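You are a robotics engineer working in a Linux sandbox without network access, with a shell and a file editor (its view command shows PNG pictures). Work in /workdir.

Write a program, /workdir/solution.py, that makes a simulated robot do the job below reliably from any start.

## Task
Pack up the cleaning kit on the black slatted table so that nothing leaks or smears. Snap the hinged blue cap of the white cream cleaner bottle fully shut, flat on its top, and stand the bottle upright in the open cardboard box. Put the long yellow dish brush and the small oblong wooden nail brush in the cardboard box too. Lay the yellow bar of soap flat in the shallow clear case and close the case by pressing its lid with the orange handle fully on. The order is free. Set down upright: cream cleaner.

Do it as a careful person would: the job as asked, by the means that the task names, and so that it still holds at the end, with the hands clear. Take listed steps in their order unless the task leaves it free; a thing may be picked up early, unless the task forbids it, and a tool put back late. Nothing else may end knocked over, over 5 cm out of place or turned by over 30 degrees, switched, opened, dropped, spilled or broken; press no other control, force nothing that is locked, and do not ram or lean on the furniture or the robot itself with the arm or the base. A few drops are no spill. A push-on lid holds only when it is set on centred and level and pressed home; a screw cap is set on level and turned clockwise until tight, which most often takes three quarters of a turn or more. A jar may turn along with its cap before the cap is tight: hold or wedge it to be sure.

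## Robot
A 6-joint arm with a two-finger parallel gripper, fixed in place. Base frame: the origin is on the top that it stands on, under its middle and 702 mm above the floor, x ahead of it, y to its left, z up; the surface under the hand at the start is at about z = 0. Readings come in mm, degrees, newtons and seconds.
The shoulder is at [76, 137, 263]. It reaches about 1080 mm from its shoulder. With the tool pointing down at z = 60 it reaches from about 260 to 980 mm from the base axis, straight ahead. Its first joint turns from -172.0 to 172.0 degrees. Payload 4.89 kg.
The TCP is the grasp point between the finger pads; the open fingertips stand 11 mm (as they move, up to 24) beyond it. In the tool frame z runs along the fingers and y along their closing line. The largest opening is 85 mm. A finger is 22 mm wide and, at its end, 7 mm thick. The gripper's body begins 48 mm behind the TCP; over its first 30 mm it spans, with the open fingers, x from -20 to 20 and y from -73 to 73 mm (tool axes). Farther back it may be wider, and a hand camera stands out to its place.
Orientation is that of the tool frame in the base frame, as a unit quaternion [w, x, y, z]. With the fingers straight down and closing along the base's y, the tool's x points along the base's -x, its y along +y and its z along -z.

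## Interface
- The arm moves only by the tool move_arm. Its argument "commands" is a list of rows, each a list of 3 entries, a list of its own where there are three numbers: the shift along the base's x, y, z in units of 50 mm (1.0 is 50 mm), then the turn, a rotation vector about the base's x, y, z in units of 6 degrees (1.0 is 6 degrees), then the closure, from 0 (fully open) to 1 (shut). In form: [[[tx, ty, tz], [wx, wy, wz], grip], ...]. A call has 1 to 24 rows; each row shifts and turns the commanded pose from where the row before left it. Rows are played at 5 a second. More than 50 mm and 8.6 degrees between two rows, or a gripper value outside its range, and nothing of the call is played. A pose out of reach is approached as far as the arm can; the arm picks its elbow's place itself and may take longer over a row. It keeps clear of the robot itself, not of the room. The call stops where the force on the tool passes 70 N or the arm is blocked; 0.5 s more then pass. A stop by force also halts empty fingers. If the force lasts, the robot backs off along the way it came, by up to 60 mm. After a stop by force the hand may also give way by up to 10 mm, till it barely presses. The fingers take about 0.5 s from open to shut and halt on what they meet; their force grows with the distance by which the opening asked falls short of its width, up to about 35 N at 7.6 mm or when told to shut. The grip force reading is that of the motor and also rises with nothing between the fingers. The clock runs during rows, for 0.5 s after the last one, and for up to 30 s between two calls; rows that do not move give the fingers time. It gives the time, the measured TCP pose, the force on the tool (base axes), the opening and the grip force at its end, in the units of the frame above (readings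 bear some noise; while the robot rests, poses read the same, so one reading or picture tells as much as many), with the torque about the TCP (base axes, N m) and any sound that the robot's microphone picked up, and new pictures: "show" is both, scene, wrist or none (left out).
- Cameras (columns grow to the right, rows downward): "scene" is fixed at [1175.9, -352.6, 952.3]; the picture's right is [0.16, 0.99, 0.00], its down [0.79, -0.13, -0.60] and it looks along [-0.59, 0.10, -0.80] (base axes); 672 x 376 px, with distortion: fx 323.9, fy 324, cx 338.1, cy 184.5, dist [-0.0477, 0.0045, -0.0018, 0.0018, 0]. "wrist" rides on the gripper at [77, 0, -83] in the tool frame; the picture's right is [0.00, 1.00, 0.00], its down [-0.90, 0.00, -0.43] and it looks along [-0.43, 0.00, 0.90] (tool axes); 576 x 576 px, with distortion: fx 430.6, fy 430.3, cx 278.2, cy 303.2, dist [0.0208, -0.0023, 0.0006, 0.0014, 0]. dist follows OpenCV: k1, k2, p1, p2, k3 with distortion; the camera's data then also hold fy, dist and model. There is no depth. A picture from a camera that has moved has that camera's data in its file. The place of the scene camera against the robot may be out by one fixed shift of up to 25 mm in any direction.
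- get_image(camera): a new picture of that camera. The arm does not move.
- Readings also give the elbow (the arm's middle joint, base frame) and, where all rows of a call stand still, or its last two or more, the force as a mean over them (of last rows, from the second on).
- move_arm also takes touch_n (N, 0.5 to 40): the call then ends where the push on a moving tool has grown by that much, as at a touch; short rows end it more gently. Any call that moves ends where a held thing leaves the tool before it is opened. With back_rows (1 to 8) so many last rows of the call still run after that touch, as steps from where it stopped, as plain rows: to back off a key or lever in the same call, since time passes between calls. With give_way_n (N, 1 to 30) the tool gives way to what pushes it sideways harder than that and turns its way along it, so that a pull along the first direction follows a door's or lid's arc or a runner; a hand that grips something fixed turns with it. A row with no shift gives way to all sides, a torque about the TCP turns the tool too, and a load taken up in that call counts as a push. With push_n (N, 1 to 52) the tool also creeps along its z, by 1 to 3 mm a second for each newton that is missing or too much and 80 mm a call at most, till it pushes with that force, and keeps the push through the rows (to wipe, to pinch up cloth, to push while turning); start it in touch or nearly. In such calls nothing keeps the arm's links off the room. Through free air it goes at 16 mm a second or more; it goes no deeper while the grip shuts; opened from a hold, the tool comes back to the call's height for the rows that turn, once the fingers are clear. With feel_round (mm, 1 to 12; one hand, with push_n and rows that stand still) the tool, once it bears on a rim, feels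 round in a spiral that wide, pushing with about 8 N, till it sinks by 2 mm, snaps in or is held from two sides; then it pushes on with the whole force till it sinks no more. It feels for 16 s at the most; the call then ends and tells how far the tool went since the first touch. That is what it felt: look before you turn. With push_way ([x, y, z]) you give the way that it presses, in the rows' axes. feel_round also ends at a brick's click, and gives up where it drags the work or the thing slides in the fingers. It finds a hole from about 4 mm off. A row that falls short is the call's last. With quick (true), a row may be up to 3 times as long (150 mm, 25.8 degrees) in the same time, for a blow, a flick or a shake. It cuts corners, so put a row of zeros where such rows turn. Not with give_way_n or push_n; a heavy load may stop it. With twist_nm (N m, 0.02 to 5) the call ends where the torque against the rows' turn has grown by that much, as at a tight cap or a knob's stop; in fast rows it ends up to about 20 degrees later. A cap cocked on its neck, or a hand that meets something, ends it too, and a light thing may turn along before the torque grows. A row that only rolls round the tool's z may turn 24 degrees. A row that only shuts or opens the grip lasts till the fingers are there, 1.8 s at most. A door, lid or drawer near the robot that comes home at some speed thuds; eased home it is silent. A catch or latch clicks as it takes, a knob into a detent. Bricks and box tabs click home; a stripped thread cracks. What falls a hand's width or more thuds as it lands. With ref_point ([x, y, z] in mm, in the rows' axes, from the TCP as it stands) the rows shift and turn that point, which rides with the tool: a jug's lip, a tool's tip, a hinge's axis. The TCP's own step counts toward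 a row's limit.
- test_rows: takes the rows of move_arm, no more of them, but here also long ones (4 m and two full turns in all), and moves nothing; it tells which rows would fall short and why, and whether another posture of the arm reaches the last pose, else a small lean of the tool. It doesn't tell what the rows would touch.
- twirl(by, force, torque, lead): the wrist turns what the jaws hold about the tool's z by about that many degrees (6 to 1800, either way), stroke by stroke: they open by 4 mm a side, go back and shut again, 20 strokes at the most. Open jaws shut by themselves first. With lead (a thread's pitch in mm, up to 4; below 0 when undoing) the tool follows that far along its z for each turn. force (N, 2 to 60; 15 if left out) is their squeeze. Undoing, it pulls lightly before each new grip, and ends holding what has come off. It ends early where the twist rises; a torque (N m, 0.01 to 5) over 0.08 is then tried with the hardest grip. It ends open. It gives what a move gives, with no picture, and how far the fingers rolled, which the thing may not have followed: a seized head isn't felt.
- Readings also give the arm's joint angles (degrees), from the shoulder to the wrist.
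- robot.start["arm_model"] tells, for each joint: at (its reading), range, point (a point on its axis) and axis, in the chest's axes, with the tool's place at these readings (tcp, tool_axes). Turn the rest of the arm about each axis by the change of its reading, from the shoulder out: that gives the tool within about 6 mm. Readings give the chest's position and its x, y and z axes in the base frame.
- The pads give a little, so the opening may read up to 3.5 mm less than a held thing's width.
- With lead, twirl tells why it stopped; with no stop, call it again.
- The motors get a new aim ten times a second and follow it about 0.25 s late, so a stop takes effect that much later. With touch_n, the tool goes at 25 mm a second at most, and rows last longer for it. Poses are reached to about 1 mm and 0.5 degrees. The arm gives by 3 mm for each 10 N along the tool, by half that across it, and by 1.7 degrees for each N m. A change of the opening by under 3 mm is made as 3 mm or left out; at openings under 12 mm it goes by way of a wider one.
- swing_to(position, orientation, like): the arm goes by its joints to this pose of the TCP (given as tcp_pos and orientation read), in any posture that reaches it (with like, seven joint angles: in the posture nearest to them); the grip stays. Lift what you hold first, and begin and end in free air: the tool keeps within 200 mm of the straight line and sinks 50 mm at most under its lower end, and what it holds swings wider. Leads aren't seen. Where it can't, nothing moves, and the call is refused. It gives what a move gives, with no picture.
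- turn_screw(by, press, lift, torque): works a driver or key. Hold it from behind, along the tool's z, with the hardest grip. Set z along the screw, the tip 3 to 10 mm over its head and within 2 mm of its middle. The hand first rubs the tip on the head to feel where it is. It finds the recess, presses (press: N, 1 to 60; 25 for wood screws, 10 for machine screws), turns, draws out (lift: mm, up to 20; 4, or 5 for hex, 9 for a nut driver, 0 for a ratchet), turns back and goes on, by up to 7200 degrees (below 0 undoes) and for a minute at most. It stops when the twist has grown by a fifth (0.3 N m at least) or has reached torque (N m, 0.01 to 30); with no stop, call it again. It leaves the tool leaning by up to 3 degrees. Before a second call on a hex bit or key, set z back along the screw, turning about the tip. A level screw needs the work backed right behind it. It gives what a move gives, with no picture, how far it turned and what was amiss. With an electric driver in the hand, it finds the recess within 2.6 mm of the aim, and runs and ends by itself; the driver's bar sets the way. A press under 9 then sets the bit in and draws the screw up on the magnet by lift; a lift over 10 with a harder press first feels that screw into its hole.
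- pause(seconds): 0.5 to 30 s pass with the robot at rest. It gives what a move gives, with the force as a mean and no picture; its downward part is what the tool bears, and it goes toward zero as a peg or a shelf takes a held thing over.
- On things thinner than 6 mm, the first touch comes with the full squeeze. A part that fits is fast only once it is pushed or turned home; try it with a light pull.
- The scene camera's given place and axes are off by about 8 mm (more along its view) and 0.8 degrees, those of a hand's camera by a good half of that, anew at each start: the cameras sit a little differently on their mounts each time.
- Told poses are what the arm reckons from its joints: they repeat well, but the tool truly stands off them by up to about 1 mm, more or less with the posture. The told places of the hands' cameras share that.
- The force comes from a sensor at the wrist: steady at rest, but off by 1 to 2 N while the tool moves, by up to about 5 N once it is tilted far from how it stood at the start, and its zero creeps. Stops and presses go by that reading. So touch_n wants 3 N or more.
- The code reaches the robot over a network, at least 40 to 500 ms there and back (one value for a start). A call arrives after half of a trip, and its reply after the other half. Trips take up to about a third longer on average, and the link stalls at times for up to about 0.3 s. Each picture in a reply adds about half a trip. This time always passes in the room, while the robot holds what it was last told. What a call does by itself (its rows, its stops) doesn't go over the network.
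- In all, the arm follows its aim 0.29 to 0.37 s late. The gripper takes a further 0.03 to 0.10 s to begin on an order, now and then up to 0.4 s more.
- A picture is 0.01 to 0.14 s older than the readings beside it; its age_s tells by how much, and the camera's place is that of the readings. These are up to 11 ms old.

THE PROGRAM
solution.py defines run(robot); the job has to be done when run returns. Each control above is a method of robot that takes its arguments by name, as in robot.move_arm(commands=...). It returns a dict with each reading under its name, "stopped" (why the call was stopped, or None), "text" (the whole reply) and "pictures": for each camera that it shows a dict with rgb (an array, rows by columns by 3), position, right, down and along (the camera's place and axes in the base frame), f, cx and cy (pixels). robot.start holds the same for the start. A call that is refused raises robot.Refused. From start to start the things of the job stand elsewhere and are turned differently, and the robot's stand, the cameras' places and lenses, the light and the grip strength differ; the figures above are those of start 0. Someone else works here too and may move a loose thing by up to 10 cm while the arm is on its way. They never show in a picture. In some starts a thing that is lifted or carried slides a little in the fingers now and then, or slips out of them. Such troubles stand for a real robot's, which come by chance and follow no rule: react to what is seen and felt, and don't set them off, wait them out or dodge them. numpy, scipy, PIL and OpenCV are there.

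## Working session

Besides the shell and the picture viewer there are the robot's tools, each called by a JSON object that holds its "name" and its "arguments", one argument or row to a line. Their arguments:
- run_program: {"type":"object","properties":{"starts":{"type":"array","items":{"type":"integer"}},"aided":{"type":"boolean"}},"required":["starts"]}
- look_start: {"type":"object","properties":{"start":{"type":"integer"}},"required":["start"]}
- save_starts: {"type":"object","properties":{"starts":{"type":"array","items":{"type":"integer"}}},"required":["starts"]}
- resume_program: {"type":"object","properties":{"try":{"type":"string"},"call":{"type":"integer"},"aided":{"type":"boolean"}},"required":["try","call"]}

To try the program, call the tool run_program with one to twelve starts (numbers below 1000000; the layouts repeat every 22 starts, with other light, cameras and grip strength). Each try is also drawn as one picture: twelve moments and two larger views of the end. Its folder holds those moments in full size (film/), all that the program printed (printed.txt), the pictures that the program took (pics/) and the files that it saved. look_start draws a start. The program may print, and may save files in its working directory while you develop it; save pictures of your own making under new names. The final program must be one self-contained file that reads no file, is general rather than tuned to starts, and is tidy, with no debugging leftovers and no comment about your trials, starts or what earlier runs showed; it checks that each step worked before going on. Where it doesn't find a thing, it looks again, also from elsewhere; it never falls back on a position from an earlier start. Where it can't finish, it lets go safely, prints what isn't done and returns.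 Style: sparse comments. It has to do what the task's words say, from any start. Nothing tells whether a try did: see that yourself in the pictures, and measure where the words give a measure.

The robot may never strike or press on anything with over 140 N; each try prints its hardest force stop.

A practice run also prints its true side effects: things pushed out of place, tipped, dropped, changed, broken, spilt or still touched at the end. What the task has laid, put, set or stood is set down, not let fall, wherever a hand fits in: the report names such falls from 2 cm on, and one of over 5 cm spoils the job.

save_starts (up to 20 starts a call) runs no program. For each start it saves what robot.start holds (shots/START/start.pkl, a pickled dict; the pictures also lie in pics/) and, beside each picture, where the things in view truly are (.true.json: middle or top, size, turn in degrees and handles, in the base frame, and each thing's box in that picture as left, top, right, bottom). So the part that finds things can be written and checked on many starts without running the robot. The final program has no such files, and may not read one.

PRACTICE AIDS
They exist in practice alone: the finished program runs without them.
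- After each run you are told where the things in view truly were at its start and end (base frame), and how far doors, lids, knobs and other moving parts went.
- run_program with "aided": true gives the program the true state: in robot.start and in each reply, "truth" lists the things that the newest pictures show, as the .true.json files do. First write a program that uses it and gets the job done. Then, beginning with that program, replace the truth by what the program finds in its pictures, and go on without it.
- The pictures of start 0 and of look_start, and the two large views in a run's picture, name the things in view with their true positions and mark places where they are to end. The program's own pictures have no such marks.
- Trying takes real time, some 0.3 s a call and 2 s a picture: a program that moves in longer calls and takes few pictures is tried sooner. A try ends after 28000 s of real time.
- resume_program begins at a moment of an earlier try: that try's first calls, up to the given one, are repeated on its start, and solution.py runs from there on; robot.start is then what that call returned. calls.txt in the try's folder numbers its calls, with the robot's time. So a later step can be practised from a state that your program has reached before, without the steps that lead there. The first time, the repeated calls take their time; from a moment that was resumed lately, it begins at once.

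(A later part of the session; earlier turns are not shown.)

{"name": "run_program", "arguments": {
  "starts": [45,53,29,33,39,41],
  "aided": true
}}

```text
start 45: the program ran to its end; ended at 2430 s after 822 calls; force stops 0; side effects: cream cleaner tipped; dish brush on the floor; carton was pushed out of place; cream cleaner was dropped, not set down; picture: runs/027_start45/film.png
truly, at the start (base frame, mm): cream cleaner flip lid middle [498.0, -34.0, 224.0], turned to 110.0 degrees (shut 0.0, open 150.0); cream cleaner middle [522.0, -54.0, 103.0], turned 50.0 degrees; carton top [821.0, -11.0, 6.0], turned -50.0 degrees; dish brush middle [257.0, -232.0, 20.0], turned -45.0 degrees; dispatch carton middle [820.0, -14.0, 65.0], turned -50.0 degrees; nail brush middle [534.0, -180.0, 17.0], turned 48.0 degrees; bar of soap middle [366.0, -223.0, 15.0], turned -66.0 degrees; clear case top [709.0, -274.0, 4.0], turned -52.0 degrees; clear case middle [709.0, -274.0, 17.0], turned -52.0 degrees; laundry brush middle [399.0, 202.0, 36.0], turned 50.0 degrees; laundry brush sleeve middle [397.0, 200.0, 16.0]; flat brush middle [376.0, 92.0, 13.0], turned 34.0 degrees; flat brush sleeve middle [373.0, 91.0, 8.0]; ladle sleeve middle [369.0, 266.0, 9.0]
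truly, at the end (base frame, mm): 
truly, parts that move: cream cleaner flip lid turns from 0 (shut) to 150 (open) degrees: 110 at the start, -0 to 110 on the way, -0 at the end; case handle turns from 0 (shut) to 180 (open) degrees: -0 at the start, -0 to -0 on the way, -0 at the end
Setback in packing the nail brush: the nail brush is not where it was
Setback in packing the nail brush: dropped on purpose
Setback in packing the nail brush: there is no room to move the nail brush
Setback in packing the dish brush: dropped on purpose
Setback in packing the dish brush: it slipped out of the fingers
Setback in laying the soap in the case: dropped on purpose
Setback in closing the case: dropped on purpose
Setback in packing the nail brush: there is no room to move the nail brush
Setback in packing the nail brush: there is no room to move the nail brush
Setback in packing the nail brush: there is no room to move the nail brush
Setback in packing the nail brush: there is no room to move the nail brush
Setback in packing the nail brush: there is no room to move the nail brush
Setback in packing the nail brush: there is no room to move the nail brush
Setback in standing the bottle in the box: dropped on purpose
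Setback in standing the bottle in the box: the box was not found
Setback in standing the bottle in the box: the box was not found
Setback in packing the nail brush: the box was not found
Setback in packing the nail brush: the box was not found
Setback in packing the nail brush: the box was not found
Setback in standing the bottle in the box: the box was not found
Setback in standing the bottle in the box: the box was not found
Setback in standing the bottle in the box: the box was not found
Setback in packing the nail brush: the box was not found
Setback in packing the nail brush: the box was not found
Setback in packing the nail brush: the box was not found
Setback in standing the bottle in the box: the box was not found
Setback in standing the bottle in the box: the box was not found
Setback in standing the bottle in the box: the box was not found
Not done: packing the nail brush; standing the bottle in the box; making sure of the packed bottle and its cap

start 53: the program ran to its end; ended at 2783 s after 1549 calls; force stops 1, the hardest at 70 N; side effects: clear case was pushed out of place; cream cleaner was dropped, not set down; soap was dropped, not set down; soap doesn't lie flat; cream cleaner was let fall 16 cm into its place; bar of soap was let fall 7 cm into its place; picture: runs/027_start53/film.png
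truly, at the start (base frame, mm): cream cleaner flip lid middle [570.0, -40.0, 224.0], turned to 110.0 degrees (shut 0.0, open 150.0); cream cleaner middle [598.0, -29.0, 103.0], turned 111.0 degrees; carton top [806.0, -155.0, 6.0], turned -45.0 degrees; dish brush middle [181.0, -376.0, 20.0], turned 82.0 degrees; dispatch carton middle [806.0, -159.0, 65.0], turned -45.0 degrees; nail brush middle [450.0, -377.0, 17.0], turned 140.0 degrees; bar of soap middle [448.0, -203.0, 15.0], turned -39.0 degrees; clear case top [679.0, -332.0, 4.0], turned -43.0 degrees; clear case middle [679.0, -332.0, 17.0], turned -43.0 degrees; laundry brush middle [363.0, 96.0, 36.0], turned 50.0 degrees; flat brush middle [340.0, -14.0, 13.0], turned 34.0 degrees; flat brush sleeve middle [338.0, -15.0, 8.0]; laundry brush sleeve middle [362.0, 94.0, 16.0]; shoe brush sleeve middle [498.0, 178.0, 12.0]
truly, at the end (base frame, mm): cream cleaner flip lid middle [712.0, -129.0, 216.0], turned to -0.0 degrees (shut 0.0, open 150.0); cream cleaner middle [712.0, -129.0, 109.0], turned 139.0 degrees; dispatch carton middle [805.0, -158.0, 65.0], turned -45.0 degrees; nail brush middle [843.0, -229.0, 23.0], turned 158.0 degrees; bar of soap middle [635.0, -355.0, 19.0], turned -34.0 degrees; clear case top [708.0, -397.0, 4.0], turned -44.0 degrees; clear case middle [708.0, -397.0, 17.0], turned -44.0 degrees; case handle middle [696.0, -410.0, 43.0], turned to 1.9 degrees (shut 0.0, open 180.0); clear case lid middle [707.0, -398.0, 35.0], turned -44.0 degrees; utensil crock middle [1047.0, -311.0, 80.0], turned -45.0 degrees
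truly, parts that move: cream cleaner flip lid turns from 0 (shut) to 150 (open) degrees: 110 at the start, -0 to 110 on the way, -0 at the end; case handle turns from 0 (shut) to 180 (open) degrees: -0 at the start, -0 to 19 on the way, 1.9 at the end
Setback in packing the nail brush: dropped on purpose
Setback in packing the dish brush: dropped on purpose
Setback in packing the dish brush: the fingers met something at the dish brush
Setback in packing the dish brush: the fingers met something at the dish brush
Setback in laying the soap in the case: there is no room to move the soap
Setback in laying the soap in the case: there is no room to move the soap
Setback in laying the soap in the case: there is no room to move the soap
Setback in packing the dish brush: there is no room to move the dish brush
Setback in packing the dish brush: there is no room to move the dish brush
Setback in packing the dish brush: there is no room to move the dish brush
Setback in laying the soap in the case: dropped on purpose
Setback in laying the soap in the case: there is no room to move the soap
Setback in closing the case: dropped on purpose
Setback in closing the case: it slipped out of the fingers
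Setback in closing the case: the lid did not snap on
Setback in packing the dish brush: there is no room to move the dish brush
Setback in packing the dish brush: there is no room to move the dish brush
Setback in packing the dish brush: there is no room to move the dish brush
Setback in standing the bottle in the box: dropped on purpose
Setback in closing the case: the lid did not snap on
Setback in closing the case: the lid did not snap on
Setback in closing the case: it slipped out of the fingers
Setback in packing the dish brush: there is no room to move the dish brush
Setback in packing the dish brush: there is no room to move the dish brush
Setback in packing the dish brush: there is no room to move the dish brush
Setback in closing the case: the lid did not snap on
Setback in closing the case: the lid did not snap on
Setback in closing the case: the lid did not snap on
The cleaning kit is packed.

start 29: the program ran to its end; ended at 1044 s after 466 calls; force stops 0; side effects: dish brush was dropped, not set down; soap was dropped, not set down; dish brush was let fall 22 cm into its place; bar of soap was let fall 6 cm into its place; picture: runs/027_start29/film.png
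truly, at the start (base frame, mm): cream cleaner flip lid middle [518.0, 89.0, 224.0], turned to 110.0 degrees (shut 0.0, open 150.0); cream cleaner middle [549.0, 86.0, 103.0], turned 84.0 degrees; carton top [793.0, -13.0, 6.0], turned -39.0 degrees; dish brush middle [344.0, -372.0, 20.0], turned -112.0 degrees; dispatch carton middle [793.0, -16.0, 65.0], turned -39.0 degrees; nail brush middle [647.0, -412.0, 17.0], turned 148.0 degrees; bar of soap middle [452.0, -214.0, 15.0], turned 141.0 degrees; clear case top [707.0, -283.0, 4.0], turned -45.0 degrees; clear case middle [707.0, -283.0, 17.0], turned -45.0 degrees; flat brush middle [376.0, 92.0, 13.0], turned 34.0 degrees; flat brush sleeve middle [373.0, 91.0, 8.0]
truly, at the end (base frame, mm): cream cleaner flip lid middle [706.0, 18.0, 216.0], turned to -0.0 degrees (shut 0.0, open 150.0); cream cleaner middle [706.0, 18.0, 109.0], turned 140.0 degrees; carton top [802.0, 4.0, 6.0], turned -39.0 degrees; dish brush middle [787.0, -144.0, 12.0], turned -42.0 degrees; dispatch carton middle [802.0, 0.0, 65.0], turned -39.0 degrees; nail brush middle [840.0, -89.0, 23.0], turned -83.0 degrees; bar of soap middle [705.0, -284.0, 19.0], turned -165.0 degrees; clear case top [705.0, -285.0, 4.0], turned -45.0 degrees; clear case middle [705.0, -285.0, 17.0], turned -45.0 degrees; case handle middle [692.0, -298.0, 43.0], turned to 0.3 degrees (shut 0.0, open 180.0); clear case lid middle [703.0, -286.0, 35.0], turned -45.0 degrees
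truly, parts that move: cream cleaner flip lid turns from 0 (shut) to 150 (open) degrees: 110 at the start, -0 to 110 on the way, -0 at the end; case handle turns from 0 (shut) to 180 (open) degrees: -0 at the start, -0 to 0.4 on the way, 0.3 at the end
Setback in packing the nail brush: the nail brush is not where it was
Setback in packing the nail brush: dropped on purpose
Setback in packing the dish brush: dropped on purpose
Setback in packing the dish brush: there is no room to move the dish brush
Setback in packing the dish brush: there is no room to move the dish brush
Setback in laying the soap in the case: dropped on purpose
Setback in closing the case: dropped on purpose
Setback in packing the dish brush: there is no room to move the dish brush
Setback in packing the dish brush: there is no room to move the dish brush
Setback in packing the dish brush: there is no room to move the dish brush
Setback in packing the dish brush: there is no room to move the dish brush
Setback in packing the dish brush: there is no room to move the dish brush
Setback in packing the dish brush: there is no room to move the dish brush
Setback in standing the bottle in the box: dropped on purpose
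Setback in packing the dish brush: there is no room to move the dish brush
Setback in packing the dish brush: there is no room to move the dish brush
Setback in packing the dish brush: there is no room to move the dish brush
Setback in packing the dish brush: there is no room to move the dish brush
Setback in packing the dish brush: there is no room to move the dish brush
Setback in packing the dish brush: there is no room to move the dish brush
Not done: packing the dish brush

start 33: the program ran to its end; ended at 1350 s after 558 calls; force stops 2, the hardest at 125 N; side effects: none; picture: runs/027_start33/film.png
truly, at the start (base frame, mm): cream cleaner flip lid middle [653.0, -70.0, 224.0], turned to 110.0 degrees (shut 0.0, open 150.0); cream cleaner middle [682.0, -61.0, 103.0], turned 106.0 degrees; carton top [972.0, -136.0, 6.0], turned -38.0 degrees; dish brush middle [465.0, -486.0, 20.0], turned 84.0 degrees; dispatch carton middle [972.0, -140.0, 65.0], turned -38.0 degrees; nail brush middle [412.0, -296.0, 17.0], turned 136.0 degrees; bar of soap middle [574.0, -218.0, 15.0], turned -176.0 degrees; clear case top [808.0, -340.0, 4.0], turned -32.0 degrees; clear case middle [808.0, -340.0, 17.0], turned -32.0 degrees
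truly, at the end (base frame, mm): cream cleaner flip lid middle [683.0, -61.0, 210.0], turned to -0.0 degrees (shut 0.0, open 150.0); cream cleaner middle [682.0, -61.0, 103.0], turned 106.0 degrees; dispatch carton middle [972.0, -140.0, 65.0], turned -38.0 degrees; bar of soap middle [806.0, -345.0, 19.0], turned 178.0 degrees; clear case top [805.0, -344.0, 4.0], turned -33.0 degrees; clear case middle [805.0, -344.0, 17.0], turned -33.0 degrees; nylon pot brush middle [318.0, 245.0, 37.0], turned 49.0 degrees; skimmer middle [368.0, 258.0, 11.0], turned 60.0 degrees; sisal pot brush middle [335.0, 242.0, 17.0], turned 54.0 degrees; coir pot brush middle [287.0, 317.0, 44.0], turned 61.0 degrees; red-handled pot brush middle [286.0, 288.0, 14.0], turned 66.0 degrees; wok turner middle [418.0, 247.0, 9.0], turned 55.0 degrees; laundry brush middle [505.0, 96.0, 36.0], turned 50.0 degrees; ladle sleeve middle [475.0, 160.0, 9.0]; sauce ladle sleeve middle [377.0, -25.0, 7.0]; laundry brush sleeve middle [503.0, 94.0, 16.0]
truly, parts that move: cream cleaner flip lid turns from 0 (shut) to 150 (open) degrees: 110 at the start, -0 to 110 on the way, -0 at the end; case handle turns from 0 (shut) to 180 (open) degrees: -0 at the start, -0 to 0.5 on the way, 0.4 at the end
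nail brush: the nail brush is not where it was
Setback in packing the nail brush: the grip is 0 mm wide
Setback in standing the bottle in the box: stopped in row 3: the force on the tool passed its limit at 81 N (the readings are from after the stop); the commanded pose is now the measured one
Setback in standing the bottle in the box: stopped in row 1: the arm was blocked (arm near the robot's body); the commanded pose is now the measured one
Setback in standing the bottle in the box: stopped in row 1: the arm was blocked (arm near the robot's body); the commanded pose is now the measured one
Setback in packing the nail brush: stopped in row 1: the arm was blocked (arm near the robot's body); the commanded pose is now the measured one
Setback in packing the nail brush: stopped in row 1: the arm was blocked (arm near the robot's body); the commanded pose is now the measured one
Setback in packing the nail brush: stopped in row 1: the arm was blocked (arm near the robot's body); the commanded pose is now the measured one
Setback in standing the bottle in the box: stopped in row 1: the arm was blocked (arm near the robot's body); the commanded pose is now the measured one
Setback in standing the bottle in the box: stopped in row 1: the arm was blocked (arm near the robot's body); the commanded pose is now the measured one
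Setback in standing the bottle in the box: stopped in row 1: the arm was blocked (arm near the robot's body); the commanded pose is now the measured one
Setback in packing the nail brush: stopped in row 1: the arm was blocked (arm near the robot's body); the commanded pose is now the measured one
Setback in packing the nail brush: stopped in row 1: the arm was blocked (arm near the robot's body); the commanded pose is now the measured one
Setback in packing the nail brush: stopped in row 1: the arm was blocked (arm near the robot's body); the commanded pose is now the measured one
Setback in standing the bottle in the box: stopped in row 1: the arm was blocked (arm near the robot's body); the commanded pose is now the measured one
Setback in standing the bottle in the box: stopped in row 1: the arm was blocked (arm near the robot's body); the commanded pose is now the measured one
Setback in standing the bottle in the box: stopped in row 1: the arm was blocked (arm near the robot's body); the commanded pose is now the measured one
Not done: packing the nail brush; standing the bottle in the box; making sure of the packed bottle and its cap

start 39: the program ran to its end; ended at 1728 s after 591 calls; force stops 0; side effects: nail brush was dropped, not set down; nail brush was let fall 19 cm into its place; picture: runs/027_start39/film.png
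truly, at the start (base frame, mm): cream cleaner flip lid middle [713.0, 114.0, 224.0], turned to 110.0 degrees (shut 0.0, open 150.0); cream cleaner middle [688.0, 133.0, 103.0], turned -126.0 degrees; carton top [839.0, -39.0, 6.0], turned -54.0 degrees; dish brush middle [291.0, -266.0, 20.0], turned 17.0 degrees; dispatch carton middle [838.0, -43.0, 65.0], turned -54.0 degrees; nail brush middle [436.0, -370.0, 17.0], turned 164.0 degrees; bar of soap middle [547.0, -185.0, 15.0], turned 111.0 degrees; clear case top [743.0, -318.0, 4.0], turned -45.0 degrees; clear case middle [743.0, -318.0, 17.0], turned -45.0 degrees
truly, at the end (base frame, mm): cream cleaner flip lid middle [749.0, 2.0, 216.0], turned to -0.0 degrees (shut 0.0, open 150.0); cream cleaner middle [749.0, 1.0, 109.0], turned 125.0 degrees; carton top [837.0, -40.0, 6.0], turned -54.0 degrees; dish brush middle [835.0, -40.0, 22.0], turned -73.0 degrees; dispatch carton middle [836.0, -44.0, 65.0], turned -54.0 degrees; nail brush middle [837.0, -167.0, 24.0], turned 126.0 degrees; bar of soap middle [744.0, -319.0, 19.0], turned 75.0 degrees; clear case top [745.0, -320.0, 4.0], turned -46.0 degrees; clear case middle [745.0, -320.0, 17.0], turned -46.0 degrees; coir pot brush middle [216.0, 388.0, 44.0], turned 61.0 degrees; nylon pot brush middle [247.0, 316.0, 37.0], turned 49.0 degrees; red-handled pot brush middle [215.0, 358.0, 14.0], turned 66.0 degrees; sisal pot brush middle [265.0, 313.0, 17.0], turned 54.0 degrees; skimmer middle [297.0, 328.0, 11.0], turned 60.0 degrees; wok turner middle [347.0, 318.0, 9.0], turned 55.0 degrees; ladle sleeve middle [405.0, 231.0, 9.0]
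truly, parts that move: cream cleaner flip lid turns from 0 (shut) to 150 (open) degrees: 110 at the start, -0 to 110 on the way, -0 at the end; case handle turns from 0 (shut) to 180 (open) degrees: -0 at the start, -0 to 0.7 on the way, 0.3 at the end
Setback in packing the nail brush: dropped on purpose
Setback in packing the nail brush: there is no free way
Setback in packing the nail brush: there is no free way
Setback in packing the dish brush: the dish brush is not where it was
Setback in packing the dish brush: dropped on purpose
Setback in packing the dish brush: the grip is 13 mm wide
Setback in laying the soap in the case: dropped on purpose
Setback in closing the case: dropped on purpose
Setback in packing the nail brush: there is no free way
Setback in packing the nail brush: there is no room to move the nail brush
Setback in packing the nail brush: there is no room to move the nail brush
Setback in packing the dish brush: it slipped out of the fingers
Setback in packing the dish brush: the dish brush is not where it was
Setback in packing the dish brush: the grip is 13 mm wide
Setback in packing the nail brush: there is no free way
Setback in packing the nail brush: there is no free way
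Setback in packing the nail brush: there is no free way
Setback in standing the bottle in the box: dropped on purpose
Setback in packing the nail brush: there is no room to move the nail brush
Setback in packing the nail brush: there is no room to move the nail brush
Setback in packing the nail brush: there is no room to move the nail brush
Setback in packing the nail brush: there is no room to move the nail brush
Setback in packing the nail brush: there is no room to move the nail brush
Setback in packing the nail brush: there is no room to move the nail brush
Not done: packing the nail brush

start 41: the program ran to its end; ended at 1555 s after 584 calls; force stops 0; side effects: nail brush was dropped, not set down; nail brush was let fall 18 cm into its place; picture: runs/027_start41/film.png
truly, at the start (base frame, mm): cream cleaner flip lid middle [692.0, -4.0, 224.0], turned to 110.0 degrees (shut 0.0, open 150.0); cream cleaner middle [680.0, -32.0, 103.0], turned -22.0 degrees; carton top [948.0, -155.0, 6.0], turned -45.0 degrees; dish brush middle [321.0, -294.0, 20.0], turned 124.0 degrees; dispatch carton middle [947.0, -159.0, 65.0], turned -45.0 degrees; nail brush middle [709.0, -258.0, 17.0], turned -30.0 degrees; bar of soap middle [506.0, -323.0, 15.0], turned 106.0 degrees; clear case top [853.0, -428.0, 4.0], turned 118.0 degrees; clear case middle [853.0, -428.0, 17.0], turned 118.0 degrees; flat brush middle [482.0, -14.0, 13.0], turned 34.0 degrees; flat brush sleeve middle [479.0, -15.0, 8.0]
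truly, at the end (base frame, mm): cream cleaner flip lid middle [876.0, -142.0, 216.0], turned to -0.0 degrees (shut 0.0, open 150.0); cream cleaner middle [876.0, -142.0, 109.0], turned 137.0 degrees; carton top [973.0, -175.0, 6.0], turned -39.0 degrees; dish brush middle [978.0, -189.0, 26.0], turned -51.0 degrees; dispatch carton middle [973.0, -178.0, 65.0], turned -39.0 degrees; bar of soap middle [852.0, -431.0, 19.0], turned 87.0 degrees; clear case top [852.0, -432.0, 4.0], turned 117.0 degrees; clear case middle [852.0, -432.0, 17.0], turned 117.0 degrees; shoe brush middle [655.0, 169.0, 11.0], turned 35.0 degrees; shoe brush sleeve middle [640.0, 178.0, 12.0]; laundry brush middle [505.0, 96.0, 36.0], turned 50.0 degrees
truly, parts that move: cream cleaner flip lid turns from 0 (shut) to 150 (open) degrees: 110 at the start, -0 to 110 on the way, -0 at the end; case handle turns from 0 (shut) to 180 (open) degrees: -0 at the start, -0 to 0.7 on the way, 0.3 at the end
Setback in packing the nail brush: dropped on purpose
Setback in packing the nail brush: there is no room to move the nail brush
Setback in packing the nail brush: there is no room to move the nail brush
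Setback in packing the dish brush: dropped on purpose
Setback in laying the soap in the case: dropped on purpose
Setback in closing the case: dropped on purpose
Setback in packing the nail brush: there is no room to move the nail brush
Setback in packing the nail brush: there is no room to move the nail brush
Setback in packing the nail brush: there is no room to move the nail brush
Setback in packing the nail brush: there is no room to move the nail brush
Setback in packing the nail brush: there is no room to move the nail brush
Setback in packing the nail brush: there is no room to move the nail brush
Setback in standing the bottle in the box: dropped on purpose
Setback in standing the bottle in the box: the grip is 44 mm wide
Setback in standing the bottle in the box: the grip is 43 mm wide
Setback in packing the nail brush: there is no room to move the nail brush
Setback in packing the nail brush: there is no room to move the nail brush
Setback in packing the nail brush: there is no room to move the nail brush
Setback in packing the nail brush: there is no room to move the nail brush
Setback in packing the nail brush: there is no room to move the nail brush
Setback in packing the nail brush: there is no room to move the nail brush
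Not done: packing the nail brush
```

```bash
cd /workdir/runs && grep -nE "DROP|!!|anyhow|moved [a-z]|stopped in|grasp " 027_start33/dev.txt | grep -vE "!! #[0-9]+ (pick|pack|close_case|bring) " | cut -c1-210 | head -70
```

```text
13:#38 t112 grasp nail brush open 35.6 pose [ 412.  -295.8   29.6 -223.9   10.     0. ] local [ 1.2  0.2 29.6]
15:  == DROP at 0.65 [ 819.8 -275.8  225.1] 0.0
19:#51 t144 search_anyhow nail brush (799.8 -400.0 28.5 y134.4 p-10 r140 sw0 s0.68) err[-3.  -6.8 -5.3] T[809.0, -384.0, 21.0] y137.0 t180
20:#55 t160 search_anyhow nail brush (810.2 -385.3 34.5 y137.0 p-0 r180 sw0 s0.75) err[ 1.2 -1.3 -3.5] T[809.0, -384.0, 21.0] y137.0 t180
21:#58 t173 search_anyhow nail brush (809.1 -385.1 41.7 y137.0 p-0 r180 sw0 s0.77) err[ 0.1 -1.1  3.7] T[809.0, -384.0, 21.0] y137.0 t180
24:      moved nail brush [809.0, -384.0, 21.0] -> [804.0, -391.0, 23.0] 137.0 137.0 t 173 tcp [ 794.4 -366.7   44.7]
25:#68 t199 grasp nail brush open 37.3 pose [ 794.4 -366.7   44.7  136.9    0.    29.8] local [23.3  3.5 -3. ]
26:#73 t221 target_moved no
29:      moved nail brush [990.0, -193.0, 29.0] -> [989.0, -197.0, 23.0] -174.0 -176.0 t 180 tcp [ 964.8 -182.3   53.8]
32:#88 t259 search_anyhow nail brush (1061.2 -265.4 5.7 y167.7 p18 r65 sw0 s0.48) err[ 73.3 -52.8 -10.6] T[989.0, -197.0, 23.0] y-176.0 t180
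33:#92 t274 search_anyhow nail brush (1112.6 -239.9 -8.5 y9.8 p77 r133 sw0 s0.42) err[114.6 -57.  -34.1] T[989.0, -197.0, 23.0] y-176.0 t180
34:#96 t294 search_anyhow nail brush (997.0 -215.1 25.0 y-177.3 p-3 r115 sw0 s0.64) err[ 6.9 -2.7 -5.2] T[989.0, -197.0, 23.0] y-176.0 t180
35:#107 t338 search_anyhow nail brush (287.4 210.8 26.5 y53.1 p-0 r90 sw0 s0.65) err[-688.   397.6    3.5] T[989.0, -197.0, 23.0] y-176.0 t180
36:#110 t366 search_anyhow nail brush (267.2 189.9 -8.5 y63.8 p-68 r73 sw0 s0.63) err[-709.2  375.6  -29.7] T[989.0, -197.0, 23.0] y-176.0 t180
39:#123 t405 search_anyhow nail brush (264.8 188.3 -7.4 y58.2 p-70 r88 sw0 s0.54) err[-710.   375.9  -30.2] T[989.0, -197.0, 23.0] y-176.0 t180
41:  !! #127 grasp ['nail brush'] the nail brush is not where it was
44:      #135 [] stopped in row 1: the arm was blocked (arm near the robot's  [282.4 164.9 208.7] open 73.3
49:#148 t470 grasp dish brush open 18.8 pose [ 467.7 -476.6   33.8   83.4   10.1   -0.2] local [11.1  0.2 33.8]
50:  == DROP at 0.51 [ 794.4 -316.8  166.7] 0.0
54:#161 t502 search_anyhow dish brush (784.3 -349.3 19.9 y108.5 p9 r-5 sw0 s0.98) err[ 1.7 -0.8  2.5] T[780.0, -346.0, 37.0] y109.0 t9
57:#170 t523 grasp dish brush open 19.1 pose [ 778.3 -335.    51.9  -71.4  -19.4   -0.2] local [10.1 -1.8 34.1]
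58:#172 t530 target_moved no
67:#194 t581 grasp soap open 54.5 pose [ 574.4 -217.8   27.4    3.8    0.1   -0.2] local [-0.2  0.5 27.4]
68:  == DROP at 0.27 [ 651.8 -258.    97.6] 0.0
72:#206 t610 search_anyhow soap (603.7 -218.9 0.0 y1.3 p0 r0 sw0 s0.99) err[ 0.7 -0.9  0. ] T[603.0, -218.0, 15.0] y-178.0 t0
75:#212 t624 grasp soap open 54.1 pose [ 603.8 -218.5   27.7    1.6    0.1   -0.3] local [ 0.1  0.4 27.7]
76:#214 t630 target_moved no
87:#240 t701 grasp lid open 9.9 pose [ 690.8 -666.2   37.1  -44.3  -10.    -4.2] local [ -1.  -26.1  21.3]
88:  == DROP at 0.48 [ 690.9 -666.2  116.8] 0.0
91:#253 t736 search_anyhow lid (708.5 -651.7 13.6 y-45.2 p-0 r-4 sw3 s0.96) err[ 2.2  0.9 -0.4] T[706.0, -653.0, 7.0] y-45.0 t4 piv[708.0, -651.0, 14.0] h-0.0
95:#261 t770 search_anyhow lid (708.7 -651.9 14.3 y-45.1 p-0 r-4 sw3 s0.96) err[2.4 0.7 0.3] T[706.0, -653.0, 7.0] y-45.0 t4 piv[708.0, -651.0, 14.0] h-0.0
98:#269 t789 grasp lid open 9.9 pose [ 690.4 -668.8   37.1  -44.5  -10.3   -4.2] local [ -0.8 -26.4  21. ]
99:#278 t806 target_moved no 0.80
107:#307 t870 search_anyhow nail brush (266.4 191.7 -3.9 y54.2 p-73 r88 sw0 s0.59) err[-709.1  378.4  -26.8] T[989.0, -197.0, 23.0] y-176.0 t180
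111:#320 t908 search_anyhow nail brush (266.5 191.7 0.6 y56.4 p-75 r92 sw0 s0.60) err[-708.   379.8  -22.6] T[989.0, -197.0, 23.0] y-176.0 t180
112:  !! #321 grasp ['nail brush'] there is no free way
116:#336 t952 search_anyhow nail brush (266.6 190.2 -15.0 y59.5 p-76 r86 sw0 s0.48) err[-708.3  377.6  -37.7] T[989.0, -197.0, 23.0] y-176.0 t180
118:  !! #339 grasp ['nail brush'] the nail brush is not where it was
122:#354 t1003 search_anyhow nail brush (266.8 193.0 -4.8 y46.1 p-77 r98 sw0 s0.61) err[-708.4  380.   -28.3] T[989.0, -197.0, 23.0] y-176.0 t180
126:#367 t1043 search_anyhow nail brush (265.1 188.6 -5.0 y59.3 p-70 r89 sw0 s0.51) err[-709.5  376.7  -27.9] T[989.0, -197.0, 23.0] y-176.0 t180
129:  !! #377 grasp ['nail brush'] the nail brush is not where it was
133:#393 t1107 search_anyhow box (974.3 -138.1 0.0 y-37.7 p-0 r-0 sw0 s0.89) err[2.3 1.9 0. ] T[972.0, -140.0, 65.0] y-38.0 t0
134:#397 t1124 search_anyhow nail brush (265.9 190.8 -9.4 y56.5 p-72 r88 sw0 s0.51) err[-709.2  377.9  -32.2] T[989.0, -197.0, 23.0] y-176.0 t180
137:  !! #409 grasp ['nail brush'] the grip is 0 mm wide
140:      #416 [] stopped in row 3: the force on the tool passed its limit at  [275.4 165.8 168.8] open 84.5
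142:      #424 [] stopped in row 4: the force on the tool passed its limit at  [285.6 159.5 189.2] open 84.8
143:      #425 [] stopped in row 1: the arm was blocked (arm near the robot's  [286.2 159.5 187.2] open 84.5
145:      #433 [] stopped in row 1: the arm was blocked (arm near the robot's  [286.4 159.3 187. ] open 84.5
146:      #434 [] stopped in row 1: the arm was blocked (arm near the robot's  [286.4 159.3 187. ] open 84.5
148:      #442 [] stopped in row 1: the arm was blocked (arm near the robot's  [286.4 159.3 186.9] open 84.5
149:      #443 [] stopped in row 1: the arm was blocked (arm near the robot's  [286.4 159.3 186.9] open 84.5
151:      #451 [] stopped in row 1: the arm was blocked (arm near the robot's  [286.4 159.3 186.9] open 84.5
152:      #452 [] stopped in row 1: the arm was blocked (arm near the robot's  [286.4 159.3 186.8] open 84.5
154:      #460 [] stopped in row 1: the arm was blocked (arm near the robot's  [286.4 159.3 186.7] open 84.5
155:      #461 [] stopped in row 1: the arm was blocked (arm near the robot's  [286.4 159.3 186.7] open 84.5
157:      #469 [] stopped in row 1: the arm was blocked (arm near the robot's  [286.4 159.3 186.7] open 84.5
158:      #470 [] stopped in row 1: the arm was blocked (arm near the robot's  [286.4 159.3 186.7] open 84.5
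160:      #478 [] stopped in row 1: the arm was blocked (arm near the robot's  [286.3 159.5 186.7] open 84.5
161:      #479 [] stopped in row 1: the arm was blocked (arm near the robot's  [286.3 159.5 186.7] open 84.5
163:      #487 [] stopped in row 1: the arm was blocked (arm near the robot's  [286.3 159.5 186.6] open 84.5
164:      #488 [] stopped in row 1: the arm was blocked (arm near the robot's  [286.3 159.5 186.6] open 84.5
166:      #496 [] stopped in row 1: the arm was blocked (arm near the robot's  [286.4 159.4 186.6] open 84.5
167:      #497 [] stopped in row 1: the arm was blocked (arm near the robot's  [286.4 159.4 186.6] open 84.5
169:      #505 [] stopped in row 1: the arm was blocked (arm near the robot's  [286.4 159.4 186.5] open 84.5
170:      #506 [] stopped in row 1: the arm was blocked (arm near the robot's  [286.4 159.4 186.5] open 84.5
172:      #514 [] stopped in row 1: the arm was blocked (arm near the robot's  [286.4 159.4 186.5] open 84.5
173:      #515 [] stopped in row 1: the arm was blocked (arm near the robot's  [286.4 159.4 186.4] open 84.5
175:      #523 [] stopped in row 1: the arm was blocked (arm near the robot's  [286.4 159.4 186.4] open 84.5
176:      #524 [] stopped in row 1: the arm was blocked (arm near the robot's  [286.4 159.4 186.4] open 84.5
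178:      #532 [] stopped in row 1: the arm was blocked (arm near the robot's  [286.4 159.4 186.3] open 84.5
```

View /workdir/runs/027_start33/film.png

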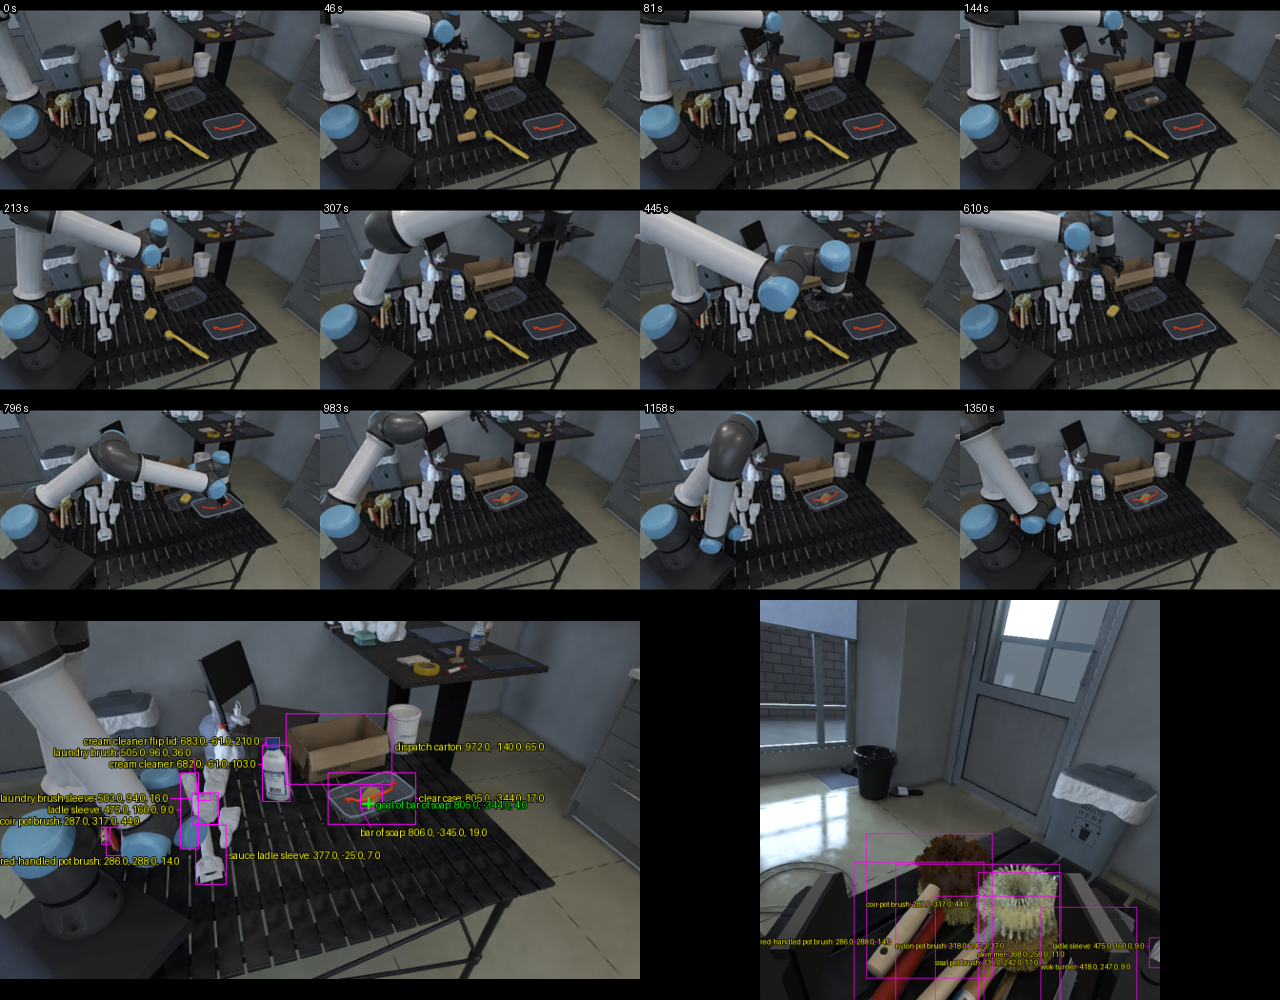

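```bash
cd /workdir/runs && for s in 45 53 29 39 41; do echo "=== $s"; grep -E "DROP|!!|anyhow|moved [a-z]|grasp |DONE" 027_start$s/dev.txt | grep -vE "!! #[0-9]+ (pack|close_case|bring) " | sed -E 's/search_anyhow/SA/; s/ sw0//; s/ t[0-9]+ / /' | python -c "
import sys,re
last={}; n=0
for l in sys.stdin:
    l=l.rstrip()
    k=re.sub(r'#\d+','',l)
    if ' SA ' in l: k=re.sub(r'\(.*\) err\[.*?\]','',k)
    if k in last: continue
    last[k]=1; print(l[:150]); n+=1
    if n>30: break
"; done
```

```text
=== 45
#28 shut_cap DONE height 7.9 T[522.0, -54.0, 103.0] y50.0 t0 cap-0.0
      moved nail brush [534.0, -180.0, 17.0] -> [455.0, -135.0, 17.0] 48.0 54.0 t 0 tcp [ 532.4 -181.4   44.7]
  !! #38 grasp ['nail brush'] the nail brush is not where it was
  !! #38 pick ['nail brush'] the nail brush is not where it was
#58 grasp nail brush open 36.0 pose [ 453.2 -137.6   30.7   53.7  -19.9    0. ] local [ 2.4 -0.1 30.7]
  == DROP at 0.82 [ 803.9 -122.7  221.2] 0.0
#71 SA nail brush (819.3 -158.7 11.9 y-41.6 p-0 r90 s0.80) err[ 211.1   27.6 -109.1] T[597.0, -199.0, 121.0] y2.0 t2
  !! #71 pick ['nail brush'] there is no room to move the nail brush
#90 grasp dish brush open 18.4 pose [ 263.6 -240.1   31.5  -45.2    0.2   -0.3] local [10.   0.1 31.5]
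  == DROP at 0.43 [ 648.9 -255.3   94.3] 0.0
#102 SA dish brush (609.1 -239.9 56.8 y-39.7 p-5 r140 s0.92) err[344.9 -18.7  21.5] T[257.0, -232.0, 20.0] y-45.0 t0
#111 grasp dish brush open 18.7 pose [ 607.6 -258.6   47.2  -39.5   -4.9   -0.2] local [ 9.9  5.  17.9]
  !! #112 pick ['dish brush'] it slipped out of the fingers
#129 grasp dish brush open 24.8 pose [ 537.2 -205.5   58.9  -39.4   19.2   -0.3] local [-63.6  -0.3  29.2]
#131 target_moved no
#140 pack dish brush DONE T[257.0, -232.0, 20.0] y-45.0 t0
#152 grasp soap open 53.6 pose [ 365.3 -223.9   27.3  -65.3    0.1   -0.3] local [ 0.2 -0.4 27.3]
  == DROP at 0.24 [ 447.2 -254.1   97.2] 0.0
#164 SA soap (360.2 -251.4 0.0 y114.2 p0 r0 s0.97) err[ -5.8 -28.4   0. ] T[366.0, -223.0, 15.0] y-66.0 t0
#173 grasp soap open 53.6 pose [ 360.3 -250.9   28.   -65.7   -0.1   -0.4] local [ 0.4 -0.3 28. ]
#183 pack soap DONE T[366.0, -223.0, 15.0] y-66.0 t0
#201 grasp lid open 10.1 pose [ 584.4 -561.4   35.5  -45.1    0.2   -3.8] local [  0.  -26.   19.7]
  == DROP at 0.22 [ 584.6 -561.4  109. ] 0.0
#212 SA lid (601.5 -544.4 12.6 y-45.5 p1 r-4 sw5 s0.92) err[ 1.1  0.3 -1.3] T[600.0, -545.0, 7.0] y-45.0 t4 piv[602.0, -543.0, 14.0] h-0.0
#228 grasp lid open 10.1 pose [ 583.8 -561.9   35.9  -45.     0.1   -3.7] local [ -0.  -26.2  20.7]
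#236 target_moved no 0.95
#255 close_case DONE T[600.0, -545.0, 7.0] y-45.0 t4 piv[602.0, -543.0, 14.0] h-0.0
#351 grasp bottle open 39.6 pose [522.7 -54.1 209.2 139.    0.3   0. ] local [  0.1  -0.4 209.2]
  == DROP at 0.44 [621.  -26.8 372.2] 0.0
#363 SA box None  T[820.0, -14.0, 65.0] y-50.0 t0
=== 53
#28 shut_cap DONE height 7.8 T[598.0, -29.0, 103.0] y111.0 t0 cap-0.0
#39 grasp nail brush open 35.6 pose [ 450.1 -377.    27.6  -39.9    0.2   -0.2] local [ 0.2 -1.2 27.6]
      moved clear case [679.0, -332.0, 17.0] -> [687.0, -387.0, 17.0] -43.0 -51.0 t 0 tcp [ 621.4 -349.2   88.9]
  == DROP at 0.31 [ 621.4 -349.2   88.9] 0.0
#51 SA nail brush (519.5 -440.9 29.3 y151.0 p-0 r180 s0.65) err[-2.5 -2.9 -4.7] T[522.0, -438.0, 17.0] y150.0 t180
#63 grasp nail brush open 36.0 pose [ 520.7 -438.5   31.5  -29.3    0.     0.1] local [0.3 0.3 3.9]
#65 target_moved no
      moved nail brush [844.0, -227.0, 26.0] -> [843.0, -229.0, 23.0] 158.0 158.0 t 180 tcp [ 844.7 -224.5   39.9]
#74 pack nail brush DONE T[843.0, -229.0, 23.0] y158.0 t180
#83 grasp dish brush open 18.4 pose [ 182.6 -366.7   31.5  -97.9    0.3   -0.3] local [10.2 -0.1 31.5]
  == DROP at 0.59 [ 607.2 -258.7  230. ] 0.0
#96 SA dish brush (671.8 -288.5 4.0 y120.7 p0 r0 s0.95) err[-0.2 -0.5 -2. ] T[672.0, -288.0, 26.0] y120.0 t6
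  !! #100 grasp ['dish brush'] the fingers met something at the dish brush
  !! #100 pick ['dish brush'] the fingers met something at the dish brush
#113 SA dish brush (671.3 -288.4 4.0 y120.3 p0 r0 s0.97) err[-0.7 -0.4 -2. ] T[672.0, -288.0, 26.0] y120.0 t4
      moved dish brush [672.0, -288.0, 26.0] -> [675.0, -287.0, 26.0] 121.0 121.0 t 5 tcp [ 703.8 -344.3   49.8]
      moved clear case [688.0, -387.0, 17.0] -> [691.0, -385.0, 17.0] -51.0 -50.0 t 0 tcp [ 703.8 -344.3   49.8]
  !! #128 pick ['soap'] there is no room to move the soap
#160 SA dish brush (674.4 -286.6 4.0 y121.6 p0 r0 s0.97) err[-0.6  0.4 -2. ] T[675.0, -287.0, 26.0] y121.0 t5
  !! #160 pick ['dish brush'] there is no room to move the dish brush
#202 grasp soap open 54.0 pose [ 458.1 -212.7   28.   -39.3    0.1   -0. ] local [-14.7   0.3  28. ]
  == DROP at 0.55 [ 674.5 -376.5   98.1] 0.0
#214 SA soap (625.3 -336.6 4.0 y140.8 p0 r0 s0.98) err[-0.7 -0.6  0. ] T[626.0, -336.0, 19.0] y-39.0 t0
#224 pack soap DONE T[626.0, -336.0, 19.0] y-39.0 t0
#241 grasp lid open 10.0 pose [ 548.4 -665.9   35.2  -45.3    0.1   -4. ] local [ -0.7 -26.1  19.4]
  == DROP at 0.53 [ 548.8 -666.   114.7] 0.0
#252 SA lid (566.1 -650.3 13.3 y-46.0 p0 r-4 sw2 s0.96) err[ 0.7  1.4 -0.7] T[565.0, -652.0, 7.0] y-46.0 t4 piv[567.0, -650.0, 14.0] h-0.0
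#270 grasp lid open 10.0 pose [ 548.2 -667.2   35.3  -46.1    0.4   -3.9] local [ -0.5 -26.1  19.6]
  !! #271 pick ['lid'] it slipped out of the fingers
#280 SA lid (563.0 -655.2 12.4 y-45.0 p1 r-4 sw5 s0.95) err[ 1.6  1.5 -1.6] T[561.0, -657.0, 7.0] y-45.0 t4 piv[563.0, -655.0, 14.0] h2.1
#296 grasp lid open 10.0 pose [ 545.2 -672.4   35.2  -45.     0.9   -4.1] local [ -0.2 -26.2  20.1]
=== 29
#30 shut_cap DONE height 8.1 T[549.0, 86.0, 103.0] y84.0 t0 cap-0.0
      moved nail brush [647.0, -412.0, 17.0] -> [597.0, -358.0, 17.0] 148.0 149.0 t 0 tcp [ 646.7 -411.9   41.9]
  !! #39 grasp ['nail brush'] the nail brush is not where it was
  !! #39 pick ['nail brush'] the nail brush is not where it was
#60 grasp nail brush open 35.7 pose [ 596.2 -357.6   27.2  -30.6   -0.1   -0.2] local [-0.4 -0.3 27.2]
  == DROP at 0.75 [ 808.8 -129.3  220.4] 0.0
#73 SA nail brush (760.9 -168.9 65.8 y35.4 p-0 r180 s0.63) err[ 0.9  0.1 14.8] T[760.0, -169.0, 34.0] y34.0 t156
#83 grasp nail brush open 35.7 pose [ 749.9 -176.4   64.1 -144.5   20.1    0.2] local [-13.3  -0.2   1.7]
      moved dispatch carton [793.0, -16.0, 65.0] -> [796.0, -13.0, 70.0] -39.0 -39.0 t 3 tcp [ 749.7 -176.5  104.2]
      moved dispatch carton [796.0, -13.0, 70.0] -> [793.0, -1.0, 65.0] -39.0 -42.0 t 0 tcp [ 726.4 -121.3  153.9]
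#87 target_moved no
#96 pack nail brush DONE T[832.0, -89.0, 23.0] y-85.0 t180
#106 grasp dish brush open 18.4 pose [ 339.5 -380.2   33.6 -112.6   -9.9   -0. ] local [ 9.2  0.2 33.6]
      moved dispatch carton [793.0, -1.0, 65.0] -> [795.0, 4.0, 65.0] -42.0 -40.0 t 0 tcp [ 749.3 -118.5  249.4]
      moved nail brush [832.0, -89.0, 23.0] -> [835.0, -87.0, 23.0] -85.0 -84.0 t 180 tcp [ 749.3 -118.5  249.4]
  == DROP at 0.75 [ 749.3 -118.5  249.4] 0.0
#119 SA dish brush (796.1 -118.5 4.3 y140.4 p-9 r-97 s0.83) err[-3.9 10.4 -9.9] T[787.0, -144.0, 12.0] y-42.0 t142
  !! #119 pick ['dish brush'] there is no room to move the dish brush
#150 grasp soap open 54.7 pose [ 451.7 -214.    27.7  -39.     0.1   -0.1] local [ 0.2  0.4 27.7]
  == DROP at 0.94 [ 706.5 -283.5   77.5] 0.0
#162 SA soap (713.1 -258.5 4.0 y166.5 p0 r0 s0.98) err[ 0.1 -0.5  0. ] T[713.0, -258.0, 19.0] y166.0 t0
#172 grasp soap open 54.7 pose [ 697.7 -255.1   31.9 -193.6    0.3    0.2] local [15.8  0.3 27.9]
#182 pack soap DONE T[706.0, -283.0, 19.0] y-165.0 t0
#199 grasp lid open 9.9 pose [ 584.3 -561.    35.5  -44.8    0.3   -4.1] local [ -0.3 -25.9  19.7]
  == DROP at 0.91 [ 584.5 -560.9  114.9] 0.0
#210 SA lid (600.9 -545.7 13.8 y-45.6 p0 r-4 sw4 s0.95) err[ 1.5  1.  -0.2] T[599.0, -547.0, 7.0] y-46.0 t4 piv[601.0, -545.0, 14.0] h-0.0
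#228 grasp lid open 9.9 pose [ 583.2 -562.2   35.6  -46.4    0.3   -3.7] local [  0.  -25.8  18.2]
#236 target_moved no 0.79
#259 close_case DONE T[703.0, -286.0, 35.0] y-45.0 t0 piv[705.0, -285.0, 42.0] h0.3
#346 grasp bottle open 39.1 pose [548.1  86.4 208.8  -1.6  -0.1  -0.1] local [ -0.6   0.1 208.8]
      moved dispatch carton [795.0, 4.0, 65.0] -> [802.0, 0.0, 65.0] -40.0 -39.0 t 0 tcp [625.5  59.9 371.8]
=== 39
#29 shut_cap DONE height 7.6 T[688.0, 132.0, 103.0] y-126.0 t0 cap-0.0
#40 grasp nail brush open 35.6 pose [ 437.2 -369.6   28.1  -16.6    0.2    0.3] local [ 0.9 -0.  28.1]
  == DROP at 0.90 [ 867.1 -114.5  219.9] 0.0
#53 SA nail brush None  T[840.0, -165.0, 24.0] y128.0 t90
#73 SA nail brush (200.1 264.9 27.4 y-45.0 p-70 r-172 s0.64) err[-627.   420.4   -2.3] T[840.0, -165.0, 24.0] y128.0 t90
  !! #79 grasp ['nail brush'] there is no free way
  !! #79 pick ['nail brush'] there is no free way
      moved dish brush [291.0, -266.0, 20.0] -> [316.0, -198.0, 20.0] 17.0 21.0 t 0 tcp [ 299.6 -264.3   45.8]
  !! #115 grasp ['dish brush'] the dish brush is not where it was
  !! #115 pick ['dish brush'] the dish brush is not where it was
#136 grasp dish brush open 18.8 pose [ 325.2 -195.6   32.4   21.2   -0.     0.2] local [ 9.5 -0.2 32.4]
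  == DROP at 0.55 [ 635.  -172.1  212.5] 0.0
#149 SA dish brush (592.3 -118.9 18.8 y-12.0 p-5 r-98 s0.72) err[-1.3  2.4  0. ] T[598.0, -102.0, 16.0] y-13.0 t99
  !! #158 grasp ['dish brush'] the grip is 13 mm wide
  !! #158 pick ['dish brush'] the grip is 13 mm wide
#173 grasp soap open 53.6 pose [ 547.3 -184.4   27.5  110.6    0.1   -0.2] local [-0.1 -0.1 27.5]
  == DROP at 0.67 [ 734.9 -312.    97.3] 0.0
#185 SA soap (696.1 -284.3 4.0 y105.6 p0 r0 s0.98) err[ 0.1 -0.3  0. ] T[696.0, -284.0, 19.0] y106.0 t0
#194 grasp soap open 53.6 pose [ 692.  -269.4   32.2  105.3   -0.    -0.3] local [15.5 -0.  28.2]
#196 target_moved no
#204 pack soap DONE T[742.0, -318.0, 19.0] y76.0 t0
#220 grasp lid open 10.0 pose [ 620.2 -595.5   35.2  -44.7    0.1   -4. ] local [  0.1 -26.4  19.4]
  == DROP at 0.10 [ 620.  -595.6  108.4] 0.0
#231 SA lid (637.0 -578.6 13.9 y-45.3 p0 r-4 sw1 s0.95) err[ 1.6  2.1 -0.1] T[635.0, -581.0, 7.0] y-45.0 t4 piv[637.0, -579.0, 14.0] h-0.0
#247 grasp lid open 10.0 pose [ 619.7 -595.9   35.1  -45.3    0.2   -3.9] local [  0.  -25.8  19.8]
#255 target_moved no 0.87
#276 close_case DONE T[742.0, -320.0, 35.0] y-45.0 t0 piv[743.0, -318.0, 42.0] h0.3
  !! #299 pick ['nail brush'] there is no room to move the nail brush
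#327 SA dish brush (586.5 -116.1 19.8 y-23.4 p-5 r-96 s0.71) err[-2.4  2.1  1.8] T[597.0, -100.0, 16.0] y-25.0 t100
#336 grasp dish brush open 14.8 pose [582.1 -88.6  27.5 -23.4  -5.2  -0.1] local [-14.2 -11.4  22.4]
  !! #337 pick ['dish brush'] it slipped out of the fingers
=== 41
#27 shut_cap DONE height 8.5 T[680.0, -32.0, 103.0] y-22.0 t0 cap-0.0
#39 grasp nail brush open 36.0 pose [ 706.6 -258.7   30.1  -30.   -20.1    0. ] local [ 2.   0.6 30.1]
      moved clear case [853.0, -428.0, 17.0] -> [854.0, -431.0, 17.0] 118.0 117.0 t 0 tcp [ 829.9 -253.2  225.4]
  == DROP at 0.59 [ 829.9 -253.2  225.4] 0.0
#52 SA nail brush (889.1 -259.2 37.1 y137.8 p-0 r180 s0.77) err[-0.9 -1.2  3.1] T[890.0, -258.0, 17.0] y138.0 t180
  !! #52 pick ['nail brush'] there is no room to move the nail brush
#84 grasp dish brush open 18.8 pose [ 314.5 -285.7   33.6  -55.8   -9.5    0.1] local [11.4  0.1 33.6]
  == DROP at 0.31 [ 601.4 -311.4   95.2] 0.0
#96 SA dish brush (549.0 -336.2 0.0 y125.0 p0 r0 s0.98) err[-0.  -0.2  0. ] T[549.0, -336.0, 20.0] y125.0 t2
#106 grasp dish brush open 24.8 pose [ 572.5 -370.    27.   -54.7    0.1    0.2] local [-41.2   0.1  27. ]
#109 target_moved no
#118 pack dish brush DONE T[954.0, -169.0, 26.0] y-56.0 t0
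#127 grasp soap open 54.8 pose [ 506.9 -322.8   27.1  102.3   -0.2   -0.1] local [-0.1 -0.4 27.1]
  == DROP at 0.45 [ 703.8 -396.5   97. ] 0.0
#139 SA soap (622.5 -387.7 0.0 y95.6 p0 r0 s0.99) err[-1.5 -0.7  0. ] T[624.0, -387.0, 15.0] y96.0 t0
#148 grasp soap open 54.4 pose [ 623.2 -387.9   27.3   95.7    0.    -0.5] local [-0.3 -0.6 27.3]
#158 pack soap DONE T[853.0, -431.0, 19.0] y87.0 t0
#176 grasp lid open 10.0 pose [ 689.4 -666.2   37.7  -44.5  -10.1   -4. ] local [ -1.1 -25.6  22. ]
  == DROP at 0.47 [ 689.  -666.2  117.1] 0.0
#189 SA lid (705.9 -651.5 13.8 y-44.7 p0 r-4 sw3 s0.96) err[ 0.5  0.2 -0.1] T[705.0, -652.0, 7.0] y-45.0 t4 piv[707.0, -650.0, 14.0] h-0.0
#208 grasp lid open 10.0 pose [ 687.9 -668.8   37.5  -44.7   -9.4   -4.1] local [ -0.4 -26.6  21.2]
#216 target_moved no 0.87
#236 close_case DONE T[850.0, -433.0, 35.0] y-63.0 t0 piv[852.0, -432.0, 42.0] h0.3
#335 grasp bottle open 39.6 pose [680.  -33.5 209.3  70.3   0.2  -0.1] local [ -0.2  -0.3 209.3]
  == DROP at 0.67 [ 831.7 -114.1  389.6] 0.0
#348 SA bottle (754.6 -68.1 43.5 y-133.7 p-0 r90 s0.62) err[-3.9  0.1  4.5] T[684.0, 3.0, 39.0] y49.0 t90 cap0.0
  !! #382 grasp ['bottle'] the grip is 44 mm wide
  !! #382 pick ['bottle'] the grip is 44 mm wide
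#395 SA bottle (412.3 113.6 52.6 y69.2 p-56 r99 s0.85) err[-171.    86.5    5. ] T[683.0, 3.0, 39.0] y51.0 t90 cap0.0
  !! #442 grasp ['bottle'] the grip is 43 mm wide
  !! #442 pick ['bottle'] the grip is 43 mm wide
```

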